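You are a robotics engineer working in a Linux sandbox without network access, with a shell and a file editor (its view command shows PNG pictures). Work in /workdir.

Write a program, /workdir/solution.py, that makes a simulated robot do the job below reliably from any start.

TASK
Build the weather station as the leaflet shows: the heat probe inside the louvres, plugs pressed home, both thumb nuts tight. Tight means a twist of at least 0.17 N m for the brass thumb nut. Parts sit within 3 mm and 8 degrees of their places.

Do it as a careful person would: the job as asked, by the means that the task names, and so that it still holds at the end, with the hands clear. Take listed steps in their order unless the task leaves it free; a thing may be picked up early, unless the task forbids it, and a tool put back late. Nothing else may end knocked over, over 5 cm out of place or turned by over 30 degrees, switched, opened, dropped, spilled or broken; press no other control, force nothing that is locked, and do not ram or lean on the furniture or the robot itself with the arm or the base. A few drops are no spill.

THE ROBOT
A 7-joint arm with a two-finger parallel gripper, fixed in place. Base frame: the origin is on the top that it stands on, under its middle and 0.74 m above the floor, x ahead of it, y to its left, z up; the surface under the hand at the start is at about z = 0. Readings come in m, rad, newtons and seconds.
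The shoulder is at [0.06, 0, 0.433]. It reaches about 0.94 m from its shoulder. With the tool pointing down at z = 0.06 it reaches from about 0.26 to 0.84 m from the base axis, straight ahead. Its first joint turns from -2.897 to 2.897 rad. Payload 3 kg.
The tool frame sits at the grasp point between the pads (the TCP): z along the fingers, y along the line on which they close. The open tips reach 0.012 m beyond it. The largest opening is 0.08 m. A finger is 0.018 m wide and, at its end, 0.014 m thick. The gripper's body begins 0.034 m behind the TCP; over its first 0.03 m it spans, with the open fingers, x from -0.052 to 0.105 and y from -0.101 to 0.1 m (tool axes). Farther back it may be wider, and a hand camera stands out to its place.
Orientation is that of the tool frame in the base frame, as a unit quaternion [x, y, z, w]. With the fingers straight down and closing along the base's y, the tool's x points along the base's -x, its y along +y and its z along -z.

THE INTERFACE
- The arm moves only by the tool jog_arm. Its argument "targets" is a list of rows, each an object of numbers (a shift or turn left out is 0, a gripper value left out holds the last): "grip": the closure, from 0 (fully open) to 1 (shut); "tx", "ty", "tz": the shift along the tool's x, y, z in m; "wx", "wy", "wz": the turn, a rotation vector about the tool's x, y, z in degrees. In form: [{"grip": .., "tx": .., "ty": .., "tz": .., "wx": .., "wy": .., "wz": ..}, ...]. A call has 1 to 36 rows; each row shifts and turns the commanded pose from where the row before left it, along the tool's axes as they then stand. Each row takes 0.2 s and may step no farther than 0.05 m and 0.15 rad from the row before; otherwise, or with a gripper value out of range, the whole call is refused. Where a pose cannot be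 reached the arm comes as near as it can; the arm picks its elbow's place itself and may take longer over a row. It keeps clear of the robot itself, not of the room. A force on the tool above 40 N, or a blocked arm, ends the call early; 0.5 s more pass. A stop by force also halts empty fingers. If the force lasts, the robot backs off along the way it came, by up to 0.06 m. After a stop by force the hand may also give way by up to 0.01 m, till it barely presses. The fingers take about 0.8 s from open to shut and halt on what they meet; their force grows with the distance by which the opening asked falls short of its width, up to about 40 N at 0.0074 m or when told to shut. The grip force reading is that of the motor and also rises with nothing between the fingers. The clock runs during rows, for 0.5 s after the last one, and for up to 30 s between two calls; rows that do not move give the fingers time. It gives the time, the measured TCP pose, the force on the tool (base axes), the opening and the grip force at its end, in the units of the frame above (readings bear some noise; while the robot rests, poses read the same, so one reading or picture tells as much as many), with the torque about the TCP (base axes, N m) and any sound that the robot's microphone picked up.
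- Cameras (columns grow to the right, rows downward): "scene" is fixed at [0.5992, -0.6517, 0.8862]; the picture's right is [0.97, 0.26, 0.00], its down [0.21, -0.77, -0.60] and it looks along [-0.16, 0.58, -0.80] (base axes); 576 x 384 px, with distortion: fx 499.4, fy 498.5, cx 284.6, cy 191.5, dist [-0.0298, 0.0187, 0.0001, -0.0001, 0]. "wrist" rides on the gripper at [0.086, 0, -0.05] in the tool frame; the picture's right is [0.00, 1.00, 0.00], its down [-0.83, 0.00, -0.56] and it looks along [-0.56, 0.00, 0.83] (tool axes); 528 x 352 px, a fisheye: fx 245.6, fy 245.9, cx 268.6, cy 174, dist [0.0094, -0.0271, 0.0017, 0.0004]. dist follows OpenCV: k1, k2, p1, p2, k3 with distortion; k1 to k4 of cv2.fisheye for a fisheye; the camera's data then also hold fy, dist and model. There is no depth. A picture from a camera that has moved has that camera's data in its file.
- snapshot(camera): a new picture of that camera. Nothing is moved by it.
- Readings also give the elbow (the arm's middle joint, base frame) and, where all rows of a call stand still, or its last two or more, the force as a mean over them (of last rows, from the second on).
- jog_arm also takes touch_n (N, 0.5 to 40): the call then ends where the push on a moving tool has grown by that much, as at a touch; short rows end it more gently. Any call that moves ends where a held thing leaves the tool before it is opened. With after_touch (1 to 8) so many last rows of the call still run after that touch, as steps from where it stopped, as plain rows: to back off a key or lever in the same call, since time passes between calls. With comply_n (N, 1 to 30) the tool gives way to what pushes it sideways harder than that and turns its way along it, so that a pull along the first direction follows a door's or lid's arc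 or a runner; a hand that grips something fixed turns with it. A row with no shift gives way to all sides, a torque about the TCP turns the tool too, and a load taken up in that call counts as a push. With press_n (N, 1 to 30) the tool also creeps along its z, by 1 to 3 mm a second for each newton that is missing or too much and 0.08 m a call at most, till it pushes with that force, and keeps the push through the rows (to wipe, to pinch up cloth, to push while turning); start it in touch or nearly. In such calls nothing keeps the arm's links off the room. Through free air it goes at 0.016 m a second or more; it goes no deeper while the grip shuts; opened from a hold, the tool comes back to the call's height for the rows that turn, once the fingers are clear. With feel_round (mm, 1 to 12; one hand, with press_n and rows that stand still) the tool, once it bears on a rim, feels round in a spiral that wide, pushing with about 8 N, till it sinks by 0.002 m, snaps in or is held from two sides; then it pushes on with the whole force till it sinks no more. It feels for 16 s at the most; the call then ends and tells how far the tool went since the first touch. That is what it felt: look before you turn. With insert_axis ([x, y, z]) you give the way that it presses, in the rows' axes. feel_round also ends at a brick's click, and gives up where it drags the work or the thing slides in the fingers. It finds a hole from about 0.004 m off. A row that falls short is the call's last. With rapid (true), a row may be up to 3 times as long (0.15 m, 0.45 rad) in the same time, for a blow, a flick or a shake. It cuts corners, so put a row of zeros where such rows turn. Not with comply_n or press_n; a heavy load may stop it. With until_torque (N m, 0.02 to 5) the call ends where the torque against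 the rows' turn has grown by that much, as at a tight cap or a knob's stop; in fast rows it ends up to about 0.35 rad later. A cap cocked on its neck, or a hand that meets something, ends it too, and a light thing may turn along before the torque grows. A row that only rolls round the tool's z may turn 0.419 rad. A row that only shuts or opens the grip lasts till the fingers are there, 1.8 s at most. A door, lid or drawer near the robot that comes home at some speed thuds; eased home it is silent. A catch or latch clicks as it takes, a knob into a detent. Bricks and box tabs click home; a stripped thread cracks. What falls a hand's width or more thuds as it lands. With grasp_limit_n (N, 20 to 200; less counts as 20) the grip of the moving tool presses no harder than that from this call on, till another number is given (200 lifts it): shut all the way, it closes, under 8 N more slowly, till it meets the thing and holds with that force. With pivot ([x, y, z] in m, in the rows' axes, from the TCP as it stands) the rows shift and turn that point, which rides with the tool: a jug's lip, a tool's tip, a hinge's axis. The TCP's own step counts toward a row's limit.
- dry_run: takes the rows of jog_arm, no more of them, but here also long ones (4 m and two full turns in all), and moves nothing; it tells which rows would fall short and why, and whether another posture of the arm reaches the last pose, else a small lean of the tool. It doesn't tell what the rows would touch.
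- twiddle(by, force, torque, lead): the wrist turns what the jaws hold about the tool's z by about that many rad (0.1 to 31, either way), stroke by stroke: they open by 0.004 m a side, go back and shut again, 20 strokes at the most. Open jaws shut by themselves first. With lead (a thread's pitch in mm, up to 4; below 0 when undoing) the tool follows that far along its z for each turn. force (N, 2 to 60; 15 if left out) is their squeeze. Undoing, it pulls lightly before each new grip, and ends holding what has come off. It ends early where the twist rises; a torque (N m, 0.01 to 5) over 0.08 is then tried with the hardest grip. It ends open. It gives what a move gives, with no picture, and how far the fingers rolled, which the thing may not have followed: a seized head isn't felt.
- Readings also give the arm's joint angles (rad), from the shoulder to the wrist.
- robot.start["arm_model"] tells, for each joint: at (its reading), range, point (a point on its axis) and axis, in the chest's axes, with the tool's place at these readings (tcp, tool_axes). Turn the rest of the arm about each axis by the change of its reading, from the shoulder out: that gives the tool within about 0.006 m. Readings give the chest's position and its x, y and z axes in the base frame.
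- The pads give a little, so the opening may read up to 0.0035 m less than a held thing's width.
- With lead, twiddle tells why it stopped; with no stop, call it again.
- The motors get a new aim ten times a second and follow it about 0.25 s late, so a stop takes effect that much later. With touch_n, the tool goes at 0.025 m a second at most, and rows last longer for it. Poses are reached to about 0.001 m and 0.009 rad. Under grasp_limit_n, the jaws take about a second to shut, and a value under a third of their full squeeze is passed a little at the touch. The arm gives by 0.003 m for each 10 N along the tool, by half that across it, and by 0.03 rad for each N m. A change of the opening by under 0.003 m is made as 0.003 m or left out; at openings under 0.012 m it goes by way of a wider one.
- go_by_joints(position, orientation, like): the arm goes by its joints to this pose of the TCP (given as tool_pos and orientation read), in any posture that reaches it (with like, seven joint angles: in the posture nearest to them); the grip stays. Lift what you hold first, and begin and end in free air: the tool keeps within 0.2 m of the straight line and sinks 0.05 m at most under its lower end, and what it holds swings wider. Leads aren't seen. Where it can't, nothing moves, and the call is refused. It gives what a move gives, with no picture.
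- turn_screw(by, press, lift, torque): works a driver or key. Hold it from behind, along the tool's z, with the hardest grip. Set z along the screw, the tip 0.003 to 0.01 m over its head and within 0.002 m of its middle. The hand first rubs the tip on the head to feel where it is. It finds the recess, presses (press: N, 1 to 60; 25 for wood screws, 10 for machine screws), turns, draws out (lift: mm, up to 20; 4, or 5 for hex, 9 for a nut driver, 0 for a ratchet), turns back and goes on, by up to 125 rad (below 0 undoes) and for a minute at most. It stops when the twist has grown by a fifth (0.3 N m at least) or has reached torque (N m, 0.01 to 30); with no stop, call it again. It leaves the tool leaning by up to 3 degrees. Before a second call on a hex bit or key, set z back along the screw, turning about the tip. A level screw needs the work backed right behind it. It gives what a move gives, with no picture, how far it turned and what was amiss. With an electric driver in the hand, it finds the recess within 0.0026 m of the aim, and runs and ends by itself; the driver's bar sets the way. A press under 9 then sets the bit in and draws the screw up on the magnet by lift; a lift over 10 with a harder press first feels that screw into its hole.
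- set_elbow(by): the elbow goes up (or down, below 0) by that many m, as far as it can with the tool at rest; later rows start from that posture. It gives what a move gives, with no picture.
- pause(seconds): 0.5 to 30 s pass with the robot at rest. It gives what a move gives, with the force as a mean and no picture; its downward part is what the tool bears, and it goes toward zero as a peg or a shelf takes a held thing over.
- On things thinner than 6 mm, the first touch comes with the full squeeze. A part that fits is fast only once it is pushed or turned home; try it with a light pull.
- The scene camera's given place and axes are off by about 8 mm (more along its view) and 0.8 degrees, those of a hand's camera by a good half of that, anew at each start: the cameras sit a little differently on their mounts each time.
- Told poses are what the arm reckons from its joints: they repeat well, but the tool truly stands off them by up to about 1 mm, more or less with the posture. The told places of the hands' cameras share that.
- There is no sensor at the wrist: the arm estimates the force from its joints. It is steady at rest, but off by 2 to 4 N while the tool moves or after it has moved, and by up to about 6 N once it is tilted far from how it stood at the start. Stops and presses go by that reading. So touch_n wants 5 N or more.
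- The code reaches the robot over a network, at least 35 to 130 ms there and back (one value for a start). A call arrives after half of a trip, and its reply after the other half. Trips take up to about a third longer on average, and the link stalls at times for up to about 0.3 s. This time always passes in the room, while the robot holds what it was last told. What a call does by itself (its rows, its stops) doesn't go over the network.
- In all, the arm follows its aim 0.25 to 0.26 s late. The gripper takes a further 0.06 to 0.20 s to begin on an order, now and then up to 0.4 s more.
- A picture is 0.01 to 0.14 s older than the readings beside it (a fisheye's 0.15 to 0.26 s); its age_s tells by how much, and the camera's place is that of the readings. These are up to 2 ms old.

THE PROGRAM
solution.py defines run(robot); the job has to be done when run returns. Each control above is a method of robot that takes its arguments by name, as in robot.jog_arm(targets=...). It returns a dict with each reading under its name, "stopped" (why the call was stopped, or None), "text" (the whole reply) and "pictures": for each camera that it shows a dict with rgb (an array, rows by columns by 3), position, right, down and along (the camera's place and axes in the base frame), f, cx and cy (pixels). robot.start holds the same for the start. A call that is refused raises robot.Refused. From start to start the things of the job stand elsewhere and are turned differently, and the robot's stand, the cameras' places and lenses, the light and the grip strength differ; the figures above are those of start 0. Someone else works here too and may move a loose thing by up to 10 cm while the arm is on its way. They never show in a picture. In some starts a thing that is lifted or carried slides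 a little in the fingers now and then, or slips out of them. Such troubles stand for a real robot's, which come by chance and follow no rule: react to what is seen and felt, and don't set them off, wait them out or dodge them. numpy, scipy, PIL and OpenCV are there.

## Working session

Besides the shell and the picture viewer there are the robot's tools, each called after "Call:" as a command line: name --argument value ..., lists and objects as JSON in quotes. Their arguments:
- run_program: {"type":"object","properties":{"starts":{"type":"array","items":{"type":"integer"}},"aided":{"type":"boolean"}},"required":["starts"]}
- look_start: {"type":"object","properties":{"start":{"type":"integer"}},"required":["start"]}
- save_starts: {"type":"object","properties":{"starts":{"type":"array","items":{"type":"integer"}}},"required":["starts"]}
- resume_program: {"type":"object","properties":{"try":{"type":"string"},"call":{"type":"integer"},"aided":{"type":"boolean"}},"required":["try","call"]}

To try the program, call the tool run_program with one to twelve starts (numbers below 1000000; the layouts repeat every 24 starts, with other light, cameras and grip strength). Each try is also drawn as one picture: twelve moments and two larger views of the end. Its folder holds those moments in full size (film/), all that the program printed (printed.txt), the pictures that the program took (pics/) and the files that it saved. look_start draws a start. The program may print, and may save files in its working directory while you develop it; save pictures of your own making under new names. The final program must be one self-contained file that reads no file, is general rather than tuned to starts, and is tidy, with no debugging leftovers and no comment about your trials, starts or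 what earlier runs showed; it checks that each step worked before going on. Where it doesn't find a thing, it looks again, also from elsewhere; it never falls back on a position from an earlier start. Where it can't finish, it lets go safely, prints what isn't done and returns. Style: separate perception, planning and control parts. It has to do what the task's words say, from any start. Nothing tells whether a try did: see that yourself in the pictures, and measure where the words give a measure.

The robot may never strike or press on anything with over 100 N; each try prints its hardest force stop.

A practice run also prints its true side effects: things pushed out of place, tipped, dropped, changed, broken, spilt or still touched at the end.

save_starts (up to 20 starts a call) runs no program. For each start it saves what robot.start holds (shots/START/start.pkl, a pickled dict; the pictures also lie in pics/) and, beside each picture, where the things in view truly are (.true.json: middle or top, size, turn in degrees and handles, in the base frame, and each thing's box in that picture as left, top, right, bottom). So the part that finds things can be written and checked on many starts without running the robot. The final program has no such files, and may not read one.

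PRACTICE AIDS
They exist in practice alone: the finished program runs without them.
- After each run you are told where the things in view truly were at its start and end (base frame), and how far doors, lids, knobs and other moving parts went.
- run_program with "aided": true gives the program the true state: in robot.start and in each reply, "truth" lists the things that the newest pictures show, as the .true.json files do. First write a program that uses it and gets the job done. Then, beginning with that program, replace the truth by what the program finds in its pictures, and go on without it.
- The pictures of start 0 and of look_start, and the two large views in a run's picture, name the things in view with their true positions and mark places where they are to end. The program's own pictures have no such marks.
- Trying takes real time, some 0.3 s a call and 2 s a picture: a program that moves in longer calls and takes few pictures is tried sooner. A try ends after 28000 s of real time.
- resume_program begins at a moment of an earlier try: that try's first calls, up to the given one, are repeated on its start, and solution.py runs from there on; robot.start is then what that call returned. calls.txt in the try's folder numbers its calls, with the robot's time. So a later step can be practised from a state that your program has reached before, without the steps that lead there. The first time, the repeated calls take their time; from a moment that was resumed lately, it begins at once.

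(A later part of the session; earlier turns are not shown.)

```bash
cd /workdir && ls && wc -l src/*.py && cat src/s5*.py
```

```text
bak
base0.py
basefit.pkl
build.py
bundle.pkl
bundle.py
cal.pkl
cal10.pkl
devexp.py
devtail.py
dv.py
e1.py
e2.py
e3.py
e4.py
e5.py
e6.py
ed.py
ex1.py
ex2.py
ex3.py
fake.py
fitbase.py
fitf.py
fitparts.py
found.pkl
l.sh
lg.py
mk83.py
ms.py
o0.txt
o1.txt
o2.txt
partfit.pkl
pics
pl.sh
pm.py
prep.py
runs
shots
solution.py
src
srch.py
start0
su.sh
surv.pkl
sv.py
t.py
t2.py
t20.py
t21.py
t22.py
t23.py
t3.py
t30.py
t31.py
t32.py
t33.py
t34.py
t35.py
t36.py
t37.py
t38.py
t39.py
t4.py
t40.py
t41.py
t42.py
t43.py
t44.py
t45.py
t46.py
t47.py
t48.py
t49.py
t5.py
t50.py
t51.py
t52.py
t53.py
t54.py
t55.py
t56.py
t57.py
t58.py
t59.py
t6.py
t60.py
t61.py
t62.py
t63.py
t7.py
t70.py
t71.py
t72.py
t73.py
t74.py
t8.py
t80.py
t81.py
t82.py
t84.py
t85.py
tr.py
v
vw.py
   286 src/s1_geom.py
   305 src/s2_models.py
   713 src/s3_vision.py
   425 src/s4_plan.py
   196 src/s5_control.py
   625 src/s6_job.py
  2550 total


# ======================================================================================
# Control
# ======================================================================================

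WIDEST = 80 * MM
GIVE = 0.2 * MM
TOUCH, SEATING_PUSH, WEDGE_PUSH, PLUG_PUSH, NUT_PUSH = 7.0, 8.0, 10.0, 31.0, 8.0
TIGHT, TWIST_LIMITS, TWIST_NOISE = 0.17, (0.3, 0.42), 0.1
NUT_GAP, NUT_SWEEP = 33 * MM, 84 * DEG


def row_of(step):
    values = np.r_[step[:3, 3], rotvec_of(step) / DEG].round(6)
    return {name: float(value) for name, value in zip(("tx", "ty", "tz", "wx", "wy", "wz"), values) if value}


def closure_of(gap):
    return float(np.clip(1 - gap / WIDEST, 0, 1))


def is_tight(strokes):
    """Whether a nut has taken the twist that counts as tight in three long strokes or in six short ones."""
    angles = [angle for twist, angle in strokes if twist > TIGHT]
    return len(angles) >= (3 if sum(angles) > 140 * DEG else 6)


class Arm:
    """Moves the robot.  It keeps the latest readings, the pose last asked for and, in the tool's frame, what is held."""

    def __init__(self, robot):
        self.robot, self.reading, self.held, self.snaps = robot, robot.start, None, 0
        self.aim = self.tool
        self.kinematics = Kinematics(robot.start)
        self.camera = Camera(robot.start["pictures"]["wrist"], self.tool)

    @property
    def tool(self):
        return placed(turn(Rotation.from_quat(self.reading["orientation"]).as_rotvec()), self.reading["tool_pos"])

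    @property
    def joints(self):
        return np.array(self.reading["joint angles"])

    @property
    def gap(self):
        return self.reading["finger_gap"]

    @property
    def force(self):
        return np.array(self.reading.get("mean force", self.reading["ft_force"]))

    def snapshot(self):
        return self.robot.snapshot(camera="wrist")["pictures"]["wrist"]

    def straighten(self):
        """Raises the elbow when it has drifted to one side, which it does over many moves."""
        if abs(self.joints[2]) > 0.8:
            log("elbow", self.joints, self.reading.get("elbow")); before = self.tool  #DEV
            with suppress(self.robot.Refused):
                self.reading = self.robot.set_elbow(by=0.2)
            log("elbow", self.joints, self.reading.get("elbow"), mmdeg(before, self.tool))  #DEV

    def swing_to(self, pose, posture):
        """Goes by the joints to this pose in this posture, and tells whether the robot did."""
        try:
            self.reading = self.robot.go_by_joints(position=pose[:3, 3].tolist(), like=posture.tolist(),
                                                   orientation=Rotation.from_matrix(pose[:3, :3]).as_quat().tolist())
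        except self.robot.Refused:
            return False
        self.aim = self.tool
        return self.jog([], 2)

    def jog(self, steps, still=0, opening=None, opening_row=0, **options):
        """Takes the aim through these poses, one to a row, and tells whether all rows ran."""
        rows = [row_of(inverse(a) @ b) for a, b in zip([self.aim] + steps, steps)] + [{} for _ in range(still)]
        if opening is not None:
            rows[opening_row]["grip"] = closure_of(opening)
        self.aim = steps[-1] if steps else self.aim
        return self.send(rows, **options)

    def send(self, rows, **options):
        """Runs the rows, listens for snaps and notices when the load is lost.  Tells whether all rows ran."""
        for first in range(0, len(rows), 36):
            try:
                self.reading = self.robot.jog_arm(targets=rows[first:first + 36], **options)
            except self.robot.Refused as refusal:
                raise Setback(f"a move was refused ({refusal})") from refusal
            stopped = self.reading["stopped"]
            self.snaps += any(line.startswith("heard") and "snap" in line for line in self.reading["text"].splitlines())
            if stopped and "changed by" not in stopped and "it sank" not in stopped and "torque" not in stopped: log("stopped", stopped[:75])  #DEV
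            if stopped and "left the tool" in stopped:
                self.reading = self.robot.pause(seconds=1)
            if self.held and self.gap < 2.5 * MM:
                self.held = None
                raise Setback("it slipped out of the fingers")
            if stopped:
                self.aim = self.tool
                return False
        return True

    def travel(self, poses, pace=1.0, opening=None):
        """Goes through free air and makes up for what the arm falls short.

        It pauses at the first and the last corner so as not to cut them, and the gap changes after the first.
        """
        for _ in range(3):
            self.aim = self.tool
            first, rest = (even_steps(leg, pace * 45 * MM, pace * 0.14)
                           for leg in ([self.aim, poses[0]], poses[:1] + poses[:-1] + poses[-2:]))
            if not self.jog(first + rest, 2, opening, len(first) + 1):
                raise Setback("a move was stopped")
            poses, pace, miss = poses[-1:], 0.3, norm(self.tool[:3, 3] - poses[-1][:3, 3])
            if miss > 25 * MM:
                raise Setback("the arm fell short")
            if miss < 2 * MM and (opening is None or abs(self.gap - opening) < 3 * MM):
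                break

    def glide(self, pose, step=5 * MM):
        """Goes straight and slowly to a pose close by."""
        self.aim = self.tool
        if not self.jog(even_steps([self.aim, pose], step, 0.05), 1):
            raise Setback("a move was stopped")

    def settle(self, pose):
        """Brings the tool exactly to a pose that it has almost reached."""
        for _ in range(3):
            if norm(self.tool[:3, 3] - pose[:3, 3]) < 0.3 * MM and angle_between(self.tool, pose) < 0.3 * DEG:
                break
            self.glide(pose)

    def sink_to(self, pose):
        """Comes down on the pose in stages, so that the joints' slack is taken up and made good on the way."""
        for height in (6, 2, 0):
            self.glide(shift(Z * height * MM) @ pose)

    def creep(self, pose, step=3 * MM, touch=TOUCH):
        """Goes slowly toward the pose, and tells whether it got there without touching anything."""
        self.aim = self.tool
        return self.jog(even_steps([self.aim, pose], step, 0.05), 2, touch_n=touch)

    def feel_for_hole(self, force):
        """Slides the held part round on the rim that it bears on, and presses it down with this force where it sinks."""
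        self.jog([], 8, press_n=force, feel_round=4, insert_axis=[float(value) for value in -self.tool[2, :3]])
        self.aim = self.tool

    def push(self, limit, floor):
        """Presses down by small steps until a snap, until this force or down to this height, and eases off again."""
        snaps = self.snaps
        for _ in range(30):
            if self.snaps > snaps or self.force[2] > limit or self.tool[2, 3] < floor:
                break
            self.jog([shift(-Z * 1.1 * MM) @ self.aim], 2)
            log("  s", f"{(self.tool[2, 3] - floor) / MM - 5:.1f}/{self.force[2]:.0f}")  #DEV
        for _ in range(2):
            if self.force[2] > 4:
                self.jog([shift(Z * GIVE * self.force[2]) @ self.aim], 2)

    def set_gap(self, gap):
        self.jog([], 1, gap)

    def let_go(self, gap):
        self.held = None
        for _ in range(3):
            self.set_gap(gap)
            if self.gap > gap - 2 * MM:
                return
        raise Setback("the fingers did not open")

    def wind_back(self, start):
        """Takes the open fingers back to where a stroke starts; they rise first, as a stroke leaves them low."""
        self.travel([placed(self.tool, start[:3, 3] + Z * MM), start])

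    def spin_nut(self, strokes):
        """Runs a free nut down by up to three quick strokes, bearing down on it so that the station stays put."""
        angles = np.array([0.28, 0.28, 0.28, 0.15, 0.01]) * NUT_SWEEP
        rows = [row for gap, sense in ((0, 1), (NUT_GAP, -1))
                for row in [{"grip": closure_of(gap)}] + [row_of(turn(Z * sense * angle)) for angle in angles]]
        self.send(rows * strokes, press_n=NUT_PUSH)
        if self.gap < NUT_GAP - 2 * MM:
            self.let_go(NUT_GAP)

    def twist_nut(self, limit):
        """Grips a nut, turns it slowly for one stroke or up to this twist, and opens.  Gives the twist and the angle."""
        self.set_gap(0)
        start, gripped = self.tool, self.gap > NUT_GAP / 2
        if gripped:
            self.send([{}] + [row_of(turn(Z * NUT_SWEEP / 12))] * 12, until_torque=limit, press_n=NUT_PUSH)
        limited, loaded = "torque" in (self.reading["stopped"] or ""), self.reading["moment"][2]
        self.let_go(NUT_GAP)
        if not gripped:
            raise Setback("the fingers missed the nut")
        log("  st", f"{loaded - self.reading['moment'][2]:.2f}@{split_turn(self.tool)[0] / DEG:.0f}" + "!" * limited)  #DEV
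        twist = limit - TWIST_NOISE if limited else loaded - self.reading["moment"][2]
        return twist, angle_between(start, self.tool)
```

```bash
cd /workdir && cat src/s6*.py
```

```text
# ======================================================================================
# The job
# ======================================================================================

SEARCH_ORDER = (ROOF, LOUVRE, CELL, PROBE, CROSS_ARM, SOLAR, LOGGER, VANE, NUT, CUP_WHEEL, AERIAL, SNIFFER, RADIO)
SURVEY_SPOTS = ((-0.24, 0.085), (0, 0.075), (0.25, 0.1), (0.23, -0.185), (0.03, -0.205), (-0.18, -0.165))
ALL_RESTS = ("upright", "stable", "leaning", "propped")
# For each try at a hole: the push (N) when feeling for it, a turn (degrees) and a shift (mm).
POKES = ((0, 0, 0, 0), (0, 0, 1.1, 0), (0, 0, -0.6, 1), (0, 0, -0.6, -1))
ENTRY_TRIES = ((12, 0, 0, 0), (15, 0, 0, 0), (18, 1, 1, 0.6), (18, -1, -1, 0.6), (18, 0, 0, -1.2))


class Bench:
    """What is known of the work place.  The base may slide, so the built parts' poses are kept in its frame."""

    def __init__(self, mat):
        self.mat, self.base, self.loose, self.built = mat, Thing(BASE, mat.pose @ BASE_ON_MAT), [], {}

    def built_parts(self):
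        return [Thing(seat.kind, self.base.pose @ pose) for seat, pose in self.built.items()]

    def station(self):
        """The base and all that is built on it, as one thing."""
        parts = [Thing(BASE, np.eye(4))] + [Thing(seat.kind, pose) for seat, pose in self.built.items()]
        return Thing(Kind("station", joined(parts)), self.base.pose)

    def around_station(self):
        return [Thing(HOLDERS, self.mat.pose)] + self.loose

    def things(self, *but):
        things = self.built_parts() + [self.base] + self.around_station()
        return [thing for thing in things if thing not in but and thing.kind not in but]

    def furniture(self):
        return [Thing(kind, self.mat.pose) for kind in (LEAFLET, BIN, SHIRT)] + [Thing(STAND, np.eye(4))]

    def room(self, *but):
        return Room(self.mat, self.furniture() + self.things(*but))

    def host_of(self, seat):
        return next(thing for thing in self.things() if thing.kind is seat.host)

    def goals_of(self, seat):
        """The poses in which a part sits as the leaflet shows.  The cell pack's print allows only one."""
        twins = seat.kind.twins[:1] if seat.kind is CELL else seat.kind.twins
        return [seat.pose_on(self.host_of(seat).pose) @ twin for twin in twins]

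    def parkings_for(self, part):
        return [seat for seat in PARKINGS if seat.kind is part.kind and not overlap(part.at(self.goals_of(seat)[0]), self.loose)]

    def add(self, seat, goal):
        if seat.host is HOLDERS:
            self.loose.append(Thing(seat.kind, goal))
        else:
            self.built[seat] = inverse(self.base.pose) @ min(self.goals_of(seat), key=lambda pose: angle_between(pose, goal))

    def at_turn_of(self, seat):
        """The bench as it will be when the steps before this seat's are done."""
        bench, step = Bench(self.mat), SEATS.index(seat)
        bench.base, bench.loose = self.base, [part for part in self.loose if part.kind in [seat.kind for seat in SEATS[step:]]]
        for earlier in SEATS[:step]:
            bench.add(earlier, bench.goals_of(earlier)[0])
        return bench

    def missing(self):
        known = [thing.kind for thing in self.things()]
        return [kind for kind in SEARCH_ORDER for _ in range(sum(seat.kind is kind for seat in SEATS) - known.count(kind))]


class Scout:
    """Takes the hand safely about the bench, and looks at things to keep the knowledge of the bench up to date."""

    def __init__(self, arm):
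        self.arm, self.camera, self.kinematics, self.bench = arm, arm.camera, arm.kinematics, None

    def picture(self):
        arm = self.arm
        return Picture(self.camera, arm.snapshot(), arm.tool, arm.gap, self.bench and self.bench.mat, arm.held)

    def go(self, tool, opening=None):
        """Moves through free air to the pose, if there is a way."""
        arm, room = self.arm, self.bench.room()
        arm.straighten()
        gaps = arm.gap, arm.gap if opening is None else opening
        route = plan_route(arm.tool, tool, arm.joints, gaps, arm.held, room, self.kinematics)
        if not route and self.kinematics.is_cramped(arm.joints):
            self.unfold()
            route = plan_route(arm.tool, tool, arm.joints, gaps, arm.held, room, self.kinematics)
        if route:
            arm.travel(route, 0.4 if len(route) == 2 else 0.65 if arm.held else 1, opening)
        return bool(route)

    def unfold(self):
        """Takes the arm by its joints to an easy posture.  The hand rises first for as long as the way is not free."""
        arm, room = self.arm, self.bench.room()
        for _ in range(6):
            escapes = plan_escapes(arm.tool, arm.joints, arm.gap, arm.held, room, self.kinematics)
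            log("escape", arm.tool[:3, 3], arm.joints)  #DEV
            if arm.tool[2, 3] > 0.09 and any(itertools.starmap(arm.swing_to, itertools.islice(escapes, 4))):
                return
            self.back_out(40 * MM)

    def back_out(self, distance=45 * MM):
        """Draws the hand away from what it has been at."""
        arm = self.arm
        way = plan_way_out(arm.tool, arm.gap, arm.held, self.bench.room())
        if way[2] < 0.999: log("way out", way)  #DEV
        arm.travel([shift(way * distance) @ arm.tool], 0.2)

    def get_clear(self):
        for _ in range(4):
            if self.bench.room().clearance(self.arm.tool, self.arm.gap, self.arm.held) < 10 * MM:
                self.back_out(35 * MM)

    def look(self, target, *views):
        """Pictures of the target from about these sides (swing, dip, distance), as far as they can be taken."""
        pictures = []
        for view in views:
            tools = plan_views(self.camera, target, *view, self.bench.room(), self.kinematics)
            if any(map(self.go, itertools.islice(tools, 6))):
                pictures.append(self.picture())
        return pictures

    def approach(self, tool, way, opening=None):
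        """Comes near a pose from this way, and gives the pictures taken en route; none if there is no way in."""
        arm, room = self.arm, self.bench.room()
        views = [shift(way * (75 + more) * MM) @ tool @ shift(-60 * MM, side * MM, 0)
                 for more in (0, 30, 60) for side in (30, -30)]
        views = [view for view in views if room.clearance(view, opening or arm.gap, arm.held) > 12 * MM]
        pictures = [self.picture()] if any(self.go(view, opening) for view in views[:3]) else []
        if any(self.go(shift(way * back * MM) @ tool, opening) for back in (45, 30)):
            return pictures + [self.picture()]
        return []

    def find_bench(self):
        """Looks down from high up, first at what seems to be the mat and then further around, until the base shows."""
        arm, kinematics, pictures = self.arm, self.kinematics, [self.picture()]
        for bearing in (None, None, None, 0, 0.7, None, 0, -0.7, None):
            mat = find_mat(pictures)
            if mat and bearing is None:
                self.bench = Bench(mat)
                swing = wrap(heading_of(mat.pose) + np.pi / 2 - kinematics.bearing(mat.centre)) / DEG
                pictures += self.look(mat.centre, (swing, 75, 0.42))
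            elif bearing is not None:
                over = shift(kinematics.shoulder * [1, 1, 0]) @ turn(Z * bearing) @ shift(0.42, 0, 0.38) @ DOWN
                arm.travel([placed(arm.tool, np.r_[arm.tool[:2, 3], 0.38]), over], 0.6)
                pictures.append(self.picture())
            mat = find_mat(pictures)
            base = mat and find_base(mat, [pictures[-1].renewed(mat)])
            log("base", base and likeness(base, [pictures[-1].renewed(mat)]), base and mmdeg(Bench(mat).base, base))  #DEV
            if base:
                middle = apply(base.pose @ inverse(BASE_ON_MAT), 0 * X)
                return Bench(mat.at(shift(middle * [1, 1, 0]) @ turn(Z * heading_of(base.pose))))
        raise Setback("the base was not found")

    def tour(self):
        return [picture for spot in SURVEY_SPOTS
                for picture in self.look(apply(self.bench.mat.pose, np.r_[spot, 0]), (0, 80, 0.28))]

    def survey(self):
        """Finds the bench, calibrates the camera on the base and finds the parts."""
        self.bench = bench = self.find_bench()
        pictures = self.look(bench.base.centre, (0, 75, 0.27)) + self.tour()
        pictures += self.look(bench.base.centre - 0.03 * Z, (-70, 56, 0.24), (20, 50, 0.24), (100, 70, 0.24), (170, 56, 0.24))
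        base = calibrate(self.camera, bench.base, pictures)
        if not base:
            raise Setback("the base was not seen well enough")
        log("calib", len(pictures), mmdeg(self.camera.told_mount, self.camera.mount), mmdeg(bench.base, base))  #DEV
        bench.base = base.at(shift(base.pose[:3, 3]) @ turn(Z * heading_of(base.pose)))
        bench.mat = bench.mat.at(bench.base.pose @ inverse(BASE_ON_MAT))
        pictures = [picture.renewed(bench.mat) for picture in pictures]
        balance_colours(pictures[0])
        self.take_stock(pictures)

    def ballot(self, pictures, frame, half_size, **heights):
        ballot = Ballot(pictures, frame, half_size, **heights)
        for thing in self.bench.things() + self.bench.furniture():
            ballot.strike_out(thing)
        return ballot

    def take_stock(self, pictures):
        """Finds all loose parts anew in pictures of the whole bench, and looks closer for those that are unclear."""
        if not pictures:
            raise Setback("there was no way to look at the bench")
        bench, hints = self.bench, {}
        bench.loose = []
        ballot = self.ballot(pictures, bench.mat.pose @ shift(0, -0.07, 0), (0.48, 0.37))
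        for least in (SURE, BELIEVABLE):
            for kind in bench.missing():
                score, thing = find(kind, ballot, bench.things())
                if score < 0.72: log("find", least, kind.name, score, thing and vs_truth(thing))  #DEV
                hints[kind] = thing or bench.base
                if score > least:
                    bench.loose.append(thing)
                    ballot.strike_out(thing)
        for kind in bench.missing():
            self.hunt(kind, hints[kind].centre)

    def search(self, kind, place, distance, reach):
        """The merit and the best match of a part that lies in any way within this reach of a place, also on things."""
        bench = self.bench
        pictures = self.look(place, (-50, 62, distance), (5, 90, distance), (60, 62, distance))
        frame, floors, finds = placed(bench.mat.pose, place * [1, 1, 0]), [0], [(0, None)]
        screen = [part for part in bench.built_parts() if part.kind in (LOUVRE, ROOF)]
        if screen and norm((screen[-1].centre - place)[:2]) < reach:
            floors.append(screen[-1].pose[2, 3] + 15 * MM - MAT_TOP)
        for floor in floors if pictures else ():
            ballot = self.ballot(pictures, frame, [reach + kind.shape.radius] * 2, lifts=4, floor=floor)
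            finds.append(find(kind, ballot, bench.things(), ALL_RESTS))
        best = max(finds, key=lambda entry: entry[0]); log("search", kind.name, place, distance, best[0], best[1] and best[1].centre, best[1] and vs_truth(best[1])); show("search", best[1], pictures, bench.things(), Thing(kind, shift(place)))  #DEV
        return max(finds, key=lambda entry: entry[0])

    def hunt(self, kind, place):
        """Looks for a missing part around this place and then all over the table, and looks closely at each likely find."""
        spots = apply(self.bench.mat.pose, [(x, y, 0) for x in (-0.4, -0.14, 0.12, 0.38) for y in (-0.36, -0.11, 0.14)])
        spots, finds, inspected = spots[spots[:, 0] > 0.2], [(BELIEVABLE, None)], []
        for spot in [place * [1, 1, 0]] + sorted(spots, key=lambda spot: norm(spot - place)):
            score, thing = self.search(kind, spot, 0.26, 0.17)
            if score > BELIEVABLE or (score > 0.3 and all(norm(thing.centre - other) > 15 * MM for other in inspected)):
                inspected.append(thing.centre)
                finds.append(self.search(kind, thing.centre, 0.13 + kind.shape.radius, 0.04))
                if finds[-1][0] > np.clip(2 * BELIEVABLE + 0.08 - score, BELIEVABLE, SURE):
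                    break
        thing = max(finds, key=lambda entry: entry[0])[1]
        if thing:
            self.bench.loose.append(thing)

    def inspect_panel(self, panel):
        """Looks under a lying solar panel from low angles, since its face hides the post from above."""
        pictures = self.look(panel.centre, (-80, 42, 0.18), (0, 42, 0.18), (80, 42, 0.18))
        score, seen = refine(panel, pictures, self.bench.things(panel)) if pictures else (0, None)
        log("panel", score, seen and mmdeg(panel, seen))  #DEV
        if score > BELIEVABLE:
            panel.pose = seen.pose

    def track_station(self, pictures, roam=0):
        seen = pictures and follow_station(self.bench.station(), pictures, self.bench.around_station(), roam)
        if seen:
            self.bench.base = self.bench.base.at(seen.pose)
        return bool(seen)

    def find_station(self):
        """Looks at the station from a distance, in case it has been moved."""
        pictures = self.look(self.bench.base.centre, (0, 85, 0.3), (-50, 60, 0.27), (50, 60, 0.27))
        if not pictures:
            self.unfold()
        if not any(self.track_station(pictures, roam) for roam in (8, 25, 60)):
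            raise Setback("the station was not found")

    def locate_seat(self, seat, goal, pictures):
        """Corrects a goal pose by close pictures of the station and of the part that bears the seat."""
        bench = self.bench
        on_host = inverse(bench.host_of(seat).pose) @ goal
        if seat.host is not HOLDERS and not (self.track_station(pictures) or self.track_station(pictures, 6)):
            raise Setback("the station is not where it was")
        host = bench.host_of(seat)
        if seat.host is not BASE:
            host = measure_host(host, pictures, bench.things(seat.host))
            log("host", likeness(host, pictures, bench.things(seat.host))[0], mmdeg(bench.host_of(seat), host))  #DEV
        show("host", Thing(seat.kind, host.pose @ on_host), pictures, bench.things(seat.host), host)  #DEV
        return host.pose @ Thing(seat.kind, seat.pose_on(np.eye(4))).twin_near(on_host)

    def locate_held(self, pictures):
        """Corrects the held part's pose in the hand, and tells whether it showed there."""
        score, held = measure_held(self.arm.held, pictures, self.arm.gap)
        if score > 0.25:
            self.arm.held = held
        return score > 0.25

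    def locate_nut(self, seat, views):
        """The nut that was put on last, as seen from these tool poses, or None.  The station is found anew without it."""
        bench, pictures = self.bench, [self.picture() for view in views if self.go(view, NUT_GAP)]
        if not pictures:
            raise Setback("there is no way to the nut")
< truncated lines 277-341 >
...elf.kinematics)))
        if self.arm.held:
            self.set_down()

    def fetch(self, seat):
        """Takes a part for the seat.  If none lies so that it can be put there, it or a neighbour is laid out anew first."""
        bench, kinematics = self.bench, self.kinematics
        if all(part.kind is not seat.kind for part in bench.loose):
            self.scout.hunt(seat.kind, self.arm.tool[:3, 3])
        parts = [part for part in bench.loose if part.kind is seat.kind]
        if not parts:
            raise Setback("it was not found")
        if seat.kind is SOLAR and tilt_of(parts[0].pose) > 8 * DEG:
            self.scout.inspect_panel(parts[0])
        options = []
        for part in sorted(parts, key=lambda part: abs(kinematics.distance(part.centre) - 0.45)):
            if any(take.cost < 2.2 for take in options):
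                break
            part.pose, room = part.levelled().pose, bench.room(part)
            takes = plan_takes(part, room, kinematics)
            options += plan_transfers(takes, seat, bench.goals_of(seat), room, kinematics)
            if min((take.cost for take in options), default=np.inf) > 4.5:
                detours = plan_tumbles(takes or plan_takes(part, room, kinematics, rough=True))
                for parking in bench.parkings_for(part):
                    detours += plan_transfers(takes, parking, bench.goals_of(parking)[::3], room, kinematics)
                extra = 0.7 * len(self.tried_grips) + least_transfer_cost(seat, bench.goals_of(seat), room, kinematics)
                options += [replace(take, cost=take.cost + extra) for take in detours]
        for neighbour in sorted(bench.loose, key=lambda other: norm(other.centre - parts[0].centre))[1:4]:
            if not options and plan_takes(parts[0], bench.room(parts[0], neighbour), kinematics, rough=True):
                options = plan_tumbles(plan_takes(neighbour, bench.room(neighbour), kinematics))
        log("plan", len(options))  #DEV
        bound_for = self.take(options).seat
        if bound_for is not seat:
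            if bound_for:
                self.put(bound_for)
            else:
                self.set_down()
            raise Setback("it lay awkwardly")

    def take(self, takes):
        """Takes a part in the best of these ways that is unlike those tried before."""
        def cost(take):
            return take.cost + sum(norm(take.tool[:3, 3] - tool[:3, 3]) < 3 * MM and angle_between(take.tool, tool) < 0.45
                                   for tool in self.tried_grips)

        arm, scout, bench, pictures = self.arm, self.scout, self.bench, []
        for _ in range(min(len(takes), 6)):
            take = min(takes, key=cost)
            pictures = scout.approach(take.tool, -take.tool[:3, 2], take.opening)
            if pictures:
                break
            self.tried_grips.append(take.tool)
        if not pictures:
            raise Setback("there is no way to it")
        log("take", describe(take))  #DEV
        part = take.part
        self.confirm(part, pictures)
        if bench.room(part).crowding(take.tool, take.opening, -take.tool[:3, 2], -MM) == np.inf:
            raise Setback("there is no room for the hand")
        self.tried_grips.append(take.tool)
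        if not (arm.creep(take.tool @ shift(0, 0, -28 * MM), 5 * MM) and arm.creep(take.tool)):
            if norm(arm.tool[:3, 3] - take.tool[:3, 3]) > 3 * MM:
                raise Setback("the hand touched something")
            arm.glide(shift(Z * MM) @ arm.tool)
        self.confirm(part, pictures + [scout.picture()])
        arm.settle(placed(arm.aim, np.r_[take.tool[:2, 3], max(take.tool[2, 3], arm.tool[2, 3] - 0.5 * MM)]))
        held = centred(part.at(inverse(arm.tool) @ part.pose), take.grasp)
        arm.set_gap(0)
        log("shut", arm.gap / MM)  #DEV
        if not (3 * MM if take.grasp.rough else take.grasp.width - 4 * MM) < arm.gap < take.grasp.width + 2 * MM:
            arm.let_go(take.opening)
            raise Setback("the grip missed")
        bench.loose.remove(part)
        arm.held = held
        lifted = shift(Z * 15 * MM) @ arm.tool
        arm.travel([lifted, shift(20 * MM * plan_way_out(lifted, arm.gap, held, bench.room())) @ lifted], 0.15)
        if not (take.grasp.rough or scout.locate_held([scout.picture()])):
            self.set_down()
            raise Setback("it lay wrongly in the fingers")
        return take

    def confirm(self, part, pictures):
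        """Corrects a loose part's pose by close pictures.  It is a setback if that upsets the plan."""
        others = self.bench.things(part)
        score, seen = refine(part, pictures, others)
        log("seen", score, likeness(seen, pictures[-1:], others)[0], mmdeg(part, seen), vs_truth(seen)); show("AB", seen, pictures, others)  #DEV
        if score < 0.45 or likeness(seen, pictures[-1:], others)[0] < 0.2:
            self.bench.loose.remove(part)
            self.scout.get_clear()
            self.scout.hunt(part.kind, part.centre)
            raise Setback("it was not where it had been")
        before, part.pose = part.pose, seen.twin_near(part.pose)
        if part.kind is CELL:
            part.pose = read_print(part, pictures).pose
        if angle_between(before, part.pose) > 15 * DEG or norm(part.centre - part.at(before).centre) > 10 * MM:
            raise Setback("it lay otherwise than it had seemed")

    def set_down(self):
        """Lays the held part on a free spot, and looks how it has come to lie."""
        arm, scout, gap = self.arm, self.scout, self.arm.gap + RELEASE
        tool = next((tool for tool in plan_set_downs(arm.held, gap, self.bench.room(), self.kinematics)
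                     if scout.go(shift(Z * 35 * MM) @ tool)), None)
        if tool is None:
            raise Setback("there is no place to lay it")
        arm.creep(tool)
        part = arm.held.at(arm.tool @ arm.held.pose)
        log("set down", tilt_of(part.pose) / DEG, height_over_ground(part, self.bench.mat) / MM, lean_of(tool) / DEG)  #DEV
        self.bench.loose.append(part)
        arm.let_go(gap)
        scout.back_out(60 * MM)
        self.bench.loose.remove(part)
        scout.hunt(part.kind, part.centre)

    def choose_goal(self, seat, goals):
        """The goal pose that suits the present grip best.  If none does, the part is laid down to be taken anew."""
        pairs = [(goal @ inverse(self.arm.held.pose), self.arm.gap + RELEASE) for goal in goals]
        costs = seating_costs(seat, pairs, self.bench.room(), self.kinematics, -1.5 * MM)
        if costs.min() == np.inf:
            self.scout.get_clear()
            self.set_down()
            raise Setback("it could not be put in as it was held")
        return goals[costs.argmin()]

    def enter(self, seat):
        """Brings the held part into its socket or onto its rods, and gives its goal pose.

        Where it lands on the rim it feels for the hole.  If that fails, it is lifted, measured anew and moved a little.
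        A round plug swivels in the pads all too easily, so it first only pokes, and its pin's taper leads it in.
        """
        def tool_at(height, twist=0, x=0, y=0):
            return shift(x * MM, y * MM, height) @ goal @ turn(Z * twist * DEG) @ inverse(arm.held.pose)

        def is_in():
            pose = inverse(goal) @ arm.tool @ arm.held.pose
            log("poke", pose[:3, 3] / MM, tilt_of(pose) / DEG)  #DEV
            in_line = norm(pose[:2, 3]) < (5 if seat.host is BASE else 7) * MM and tilt_of(pose) < 12 * DEG
            return arm.snaps > snaps or (in_line and pose[2, 3] < max(entry - 4 * MM, 3.6 * MM))

        arm, scout, entry, snaps = self.arm, self.scout, seat.entry * MM, self.arm.snaps
        goal = self.choose_goal(seat, self.bench.goals_of(seat))
        pictures = scout.approach(tool_at(entry), Z)
        if not pictures:
            self.set_down()
            raise Setback("there was no way to its place")
        scout.locate_held(pictures)
        goal = self.choose_goal(seat, [scout.locate_seat(seat, goal, pictures)])
        for force, *nudge in (POKES if seat.plug and seat.kind.is_round else ()) + ENTRY_TRIES:
            arm.travel([tool_at(entry + 12 * MM)], 0.2)
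            pictures.append(scout.picture())
            scout.locate_held(pictures[-1:])
            goal = self.choose_goal(seat, [scout.locate_seat(seat, goal, pictures)])
            lowest, step, pictures = -2 * MM, 1.2 * MM, []
            if seat.kind is LOUVRE:
                lowest, step = self.bench.room().shortfall(tool_at(0), arm.gap + RELEASE, entry), 4 * MM
            arm.sink_to(tool_at(entry + 3 * MM, *nudge))
            arm.creep(tool_at(entry - (8 if entry > 20 * MM else 5) * MM, *nudge), MM)
            if not force and not is_in() and arm.tool[2, 3] < tool_at(entry)[2, 3]:
                arm.push(WEDGE_PUSH, tool_at(entry - 5 * MM)[2, 3])
            if force and not is_in() and seat.kind is not LOUVRE:
                log("feel")  #DEV
                arm.feel_for_hole(force)
                if arm.snaps == snaps:
                    picture = scout.picture()
                    scout.locate_held([picture])
                    with suppress(Setback):
                        goal = scout.locate_seat(seat, goal, [picture])
            if is_in():
                if arm.snaps == snaps:
                    arm.creep(placed(arm.tool, np.r_[arm.tool[:2, 3], tool_at(lowest)[2, 3]]), step)
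                is_in()  #DEV
                return goal
            arm.glide(shift(Z * 10 * MM) @ arm.tool)
        raise Setback("it did not go in")

    def put(self, seat):
        """Puts the held part in its seat, presses it home and lets go."""
        arm, snaps = self.arm, self.arm.snaps
        goal = self.enter(seat)
        if seat.kind not in (LOUVRE, NUT) and arm.snaps == snaps:
            arm.push(PLUG_PUSH if seat.plug else SEATING_PUSH, (goal @ inverse(arm.held.pose))[2, 3] - 5 * MM)
        self.bench.add(seat, goal)
        arm.let_go(arm.gap + RELEASE)
        self.scout.back_out()

    def press_home(self, part):
        """Presses on a plug's top with the shut fingers, for when it has slid in the grip instead of snapping in."""
        arm = self.arm
        for tool in plan_presses(part, self.bench.room(part.kind), self.kinematics)[:6]:
            if self.scout.go(shift(Z * 25 * MM) @ tool, 0):
                if not arm.creep(shift(-Z * 3 * MM) @ tool, 1.5 * MM):
                    arm.push(PLUG_PUSH, tool[2, 3] - 5 * MM)
                return self.scout.back_out()

    def mount(self, seat, snaps):
        """Gets a part into its seat.  A plug is home once the count of snaps has risen; other parts are looked at."""
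        arm, scout, bench = self.arm, self.scout, self.bench
        if arm.held and arm.held.kind is not seat.kind:
            self.set_down()
        if seat not in bench.built:
            if not arm.held:
                self.fetch(seat)
            provoke(self, seat)  #DEV
            self.put(seat)
        if seat.plug and arm.snaps == snaps:
            self.press_home(bench.built_parts()[-1])
        if seat.plug and OPT.get("check"): scout.is_seated(seat, [scout.picture()])  #DEV
        if seat.kind is NUT:
            seated = self.tighten(seat)
        else:
            seated = arm.snaps > snaps if seat.plug else scout.is_seated(seat, [scout.picture()])
        if not seated:
            bench.loose.append(Thing(seat.kind, bench.base.pose @ bench.built.pop(seat)))
            raise Setback("it did not sit right")

    def tighten(self, seat):
        """Runs a nut down its rod by strokes until it sits on the roof and takes the twist; False if it is not there."""
        def grip(heading, lift=0):
            return seat.pose_on(bench.base.pose) @ shift(Z * (FINGERTIP + 6 * MM + lift)) @ turn(Z * heading) @ DOWN

        arm, scout, bench, twists, height = self.arm, self.scout, self.bench, [], np.inf
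        sweeps = np.array([[0], [np.pi]]) + [-NUT_SWEEP / 2, NUT_SWEEP / 2]
        strains = self.kinematics.strains([grip(heading) for heading in sweeps.ravel()], bench.room())
        sweep = sweeps[strains.reshape(2, 2).max(1).argmin()]
        for _ in range(9):
            nut = scout.locate_nut(seat, [grip(heading, 25 * MM) for heading in sweep])
            former, height = height, bench.built[seat][2, 3] - seat.at[2] * MM
            if not nut or (height < 3 * MM and is_tight(twists)):
                return bool(nut)
            runs_free = height > 3 * MM or height < former - 0.4 * MM
            strokes = min(int((height - 0.8 * MM) / THREAD_LEAD / NUT_SWEEP) // 3 * 3, 15) if runs_free else 0
            lift = np.clip(height - strokes * NUT_SWEEP * THREAD_LEAD, 0, 3 * MM) * (strokes > 0)
            start = placed(grip(sweep[1]), np.r_[nut.pose[:2, 3], grip(0, lift)[2, 3]])
            if not scout.go(shift(Z * 20 * MM) @ start, NUT_GAP):
                raise Setback("there is no way to the nut")
            arm.travel([start], 0.12)
            for number in range(strokes // 3 if strokes > 0 else 7):
                if number:
                    arm.wind_back(start)
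                if strokes > 0:
                    arm.spin_nut(3)
                else:
                    twists.append(arm.twist_nut(TWIST_LIMITS[bool(twists) and twists[-1][0] > TIGHT]))
                if is_tight(twists):
                    break
            arm.travel([shift(Z * 25 * MM) @ arm.tool], 0.2)
        raise Setback("the nut did not get tight")

    def build(self):
        if not restore(self):  #DEV
            self.insist(self.scout.survey)
        for seat in SEATS:
            if seat in self.bench.built: continue  #DEV
            checkpoint(self, seat)  #DEV
            self.tried_grips = []
            for late_seat in SEATS[-2:] if seat.kind is ROOF else ():
                with suppress(Setback):
                    self.insist(self.bring_near, late_seat, attempts=5)
            self.insist(self.mount, seat, self.arm.snaps)
            self.done.append(seat)

    def withdraw(self):
        """Lays down what is still held, if need be right where it is, and takes the hand up and away."""
        arm, scout = self.arm, self.scout
        scout.get_clear()
        if arm.held:
            with suppress(Setback):
                self.set_down()
        if arm.held:
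            arm.creep(placed(arm.tool, arm.tool[:3, 3] * [1, 1, 0]))
            arm.let_go(arm.gap + RELEASE)
            scout.back_out()
        scout.look(self.bench.base.centre, (0, 60, 0.36))


def run(robot):
    builder = Builder(robot)
    try:
        builder.build()
    except Setback as setback:
        print(f"Stopped, because {setback}.")
    if builder.bench:
        with suppress(Setback):
            builder.insist(builder.withdraw, attempts=4)
    undone = [seat.kind.name for seat in SEATS if seat not in builder.done]
    print("Not done: " + ", ".join(undone) + "." if undone else "The weather station is built.")
```

```bash
cd /workdir && sed -n 274,345p src/s6*.py
```

```text
        bench, pictures = self.bench, [self.picture() for view in views if self.go(view, NUT_GAP)]
        if not pictures:
            raise Setback("there is no way to the nut")
        for roam in (0, 8):
            if roam:
                pictures += self.look(bench.built_parts()[-1].centre, (-45, 55, 0.18), (45, 55, 0.18))
            known = bench.built.pop(seat)
            self.track_station(pictures, roam)
            nut = measure_nut(Thing(NUT, seat.pose_on(bench.base.pose)), pictures, bench.things())
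            bench.built[seat] = inverse(bench.base.pose) @ nut.pose if nut else known
            if nut:
                return nut
        return None

    def is_seated(self, seat, pictures):
        """Whether a part that was let go shows in its seat; in doubt it is looked at from the sides."""
        bench = self.bench
        for views in ((), ((-45, 50, 0.19), (45, 50, 0.19))):
            pictures = pictures + self.look(bench.built_parts()[-1].centre, *views)
            self.track_station(pictures)
            part, others = bench.built_parts()[-1], bench.built_parts()[:-1] + [bench.base]
            seen = fit(part, pictures, doubt(0.7, 0.7) if views else doubt(0.4, 0.4), others, (3, 2))
            score = likeness(seen, pictures, others)[0]
            log("after", score, mmdeg(part, seen), vs_truth(part)); show("after", seen, pictures, others)  #DEV
            if score > (0.33 if views else 0.45) and norm(seen.centre - part.centre) < 3 * MM:
                return True
        return False


class Builder:
    """Carries out the leaflet's steps, checks each one and tries again after setbacks."""

    def __init__(self, robot):
        self.arm = Arm(robot)
        self.scout, self.kinematics = Scout(self.arm), self.arm.kinematics
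        self.tried_grips, self.done = [], []

    @property
    def bench(self):
        return self.scout.bench

    def insist(self, step, *arguments, attempts=18):
        """Runs a step until it ends without a setback."""
        for attempt in range(attempts):
            try:
                if attempt and self.bench:
                    self.recover(attempt)
                return step(*arguments)
            except Setback as setback:
                log("SETBACK", setback)  #DEV
                if attempt == attempts - 1:
                    raise setback

    def recover(self, setbacks):
        """Gets the hand clear; when setbacks pile up, it also checks that things are where they are thought to be."""
        self.scout.get_clear()
        if setbacks % 2 == 0 and (self.bench.loose or self.bench.built):
            self.scout.find_station()
            if setbacks % 6 == 0 and not self.arm.held:
                self.scout.take_stock(self.scout.tour())

    def bring_near(self, seat):
        """Moves a far part to a handy spot if the station will stand in the arm's way by the time of its step."""
        later = self.bench.at_turn_of(seat)
        for part in later.loose:
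            if part.kind is seat.kind and self.kinematics.distance(part.centre) > 0.65:
                if sum(take.cost < 3.5 for take in plan_takes(part, later.room(part), self.kinematics)) < 8:
                    self.take(plan_tumbles(plan_takes(part, self.bench.room(part), self.kinematics)))
        if self.arm.held:
            self.set_down()

    def fetch(self, seat):
```

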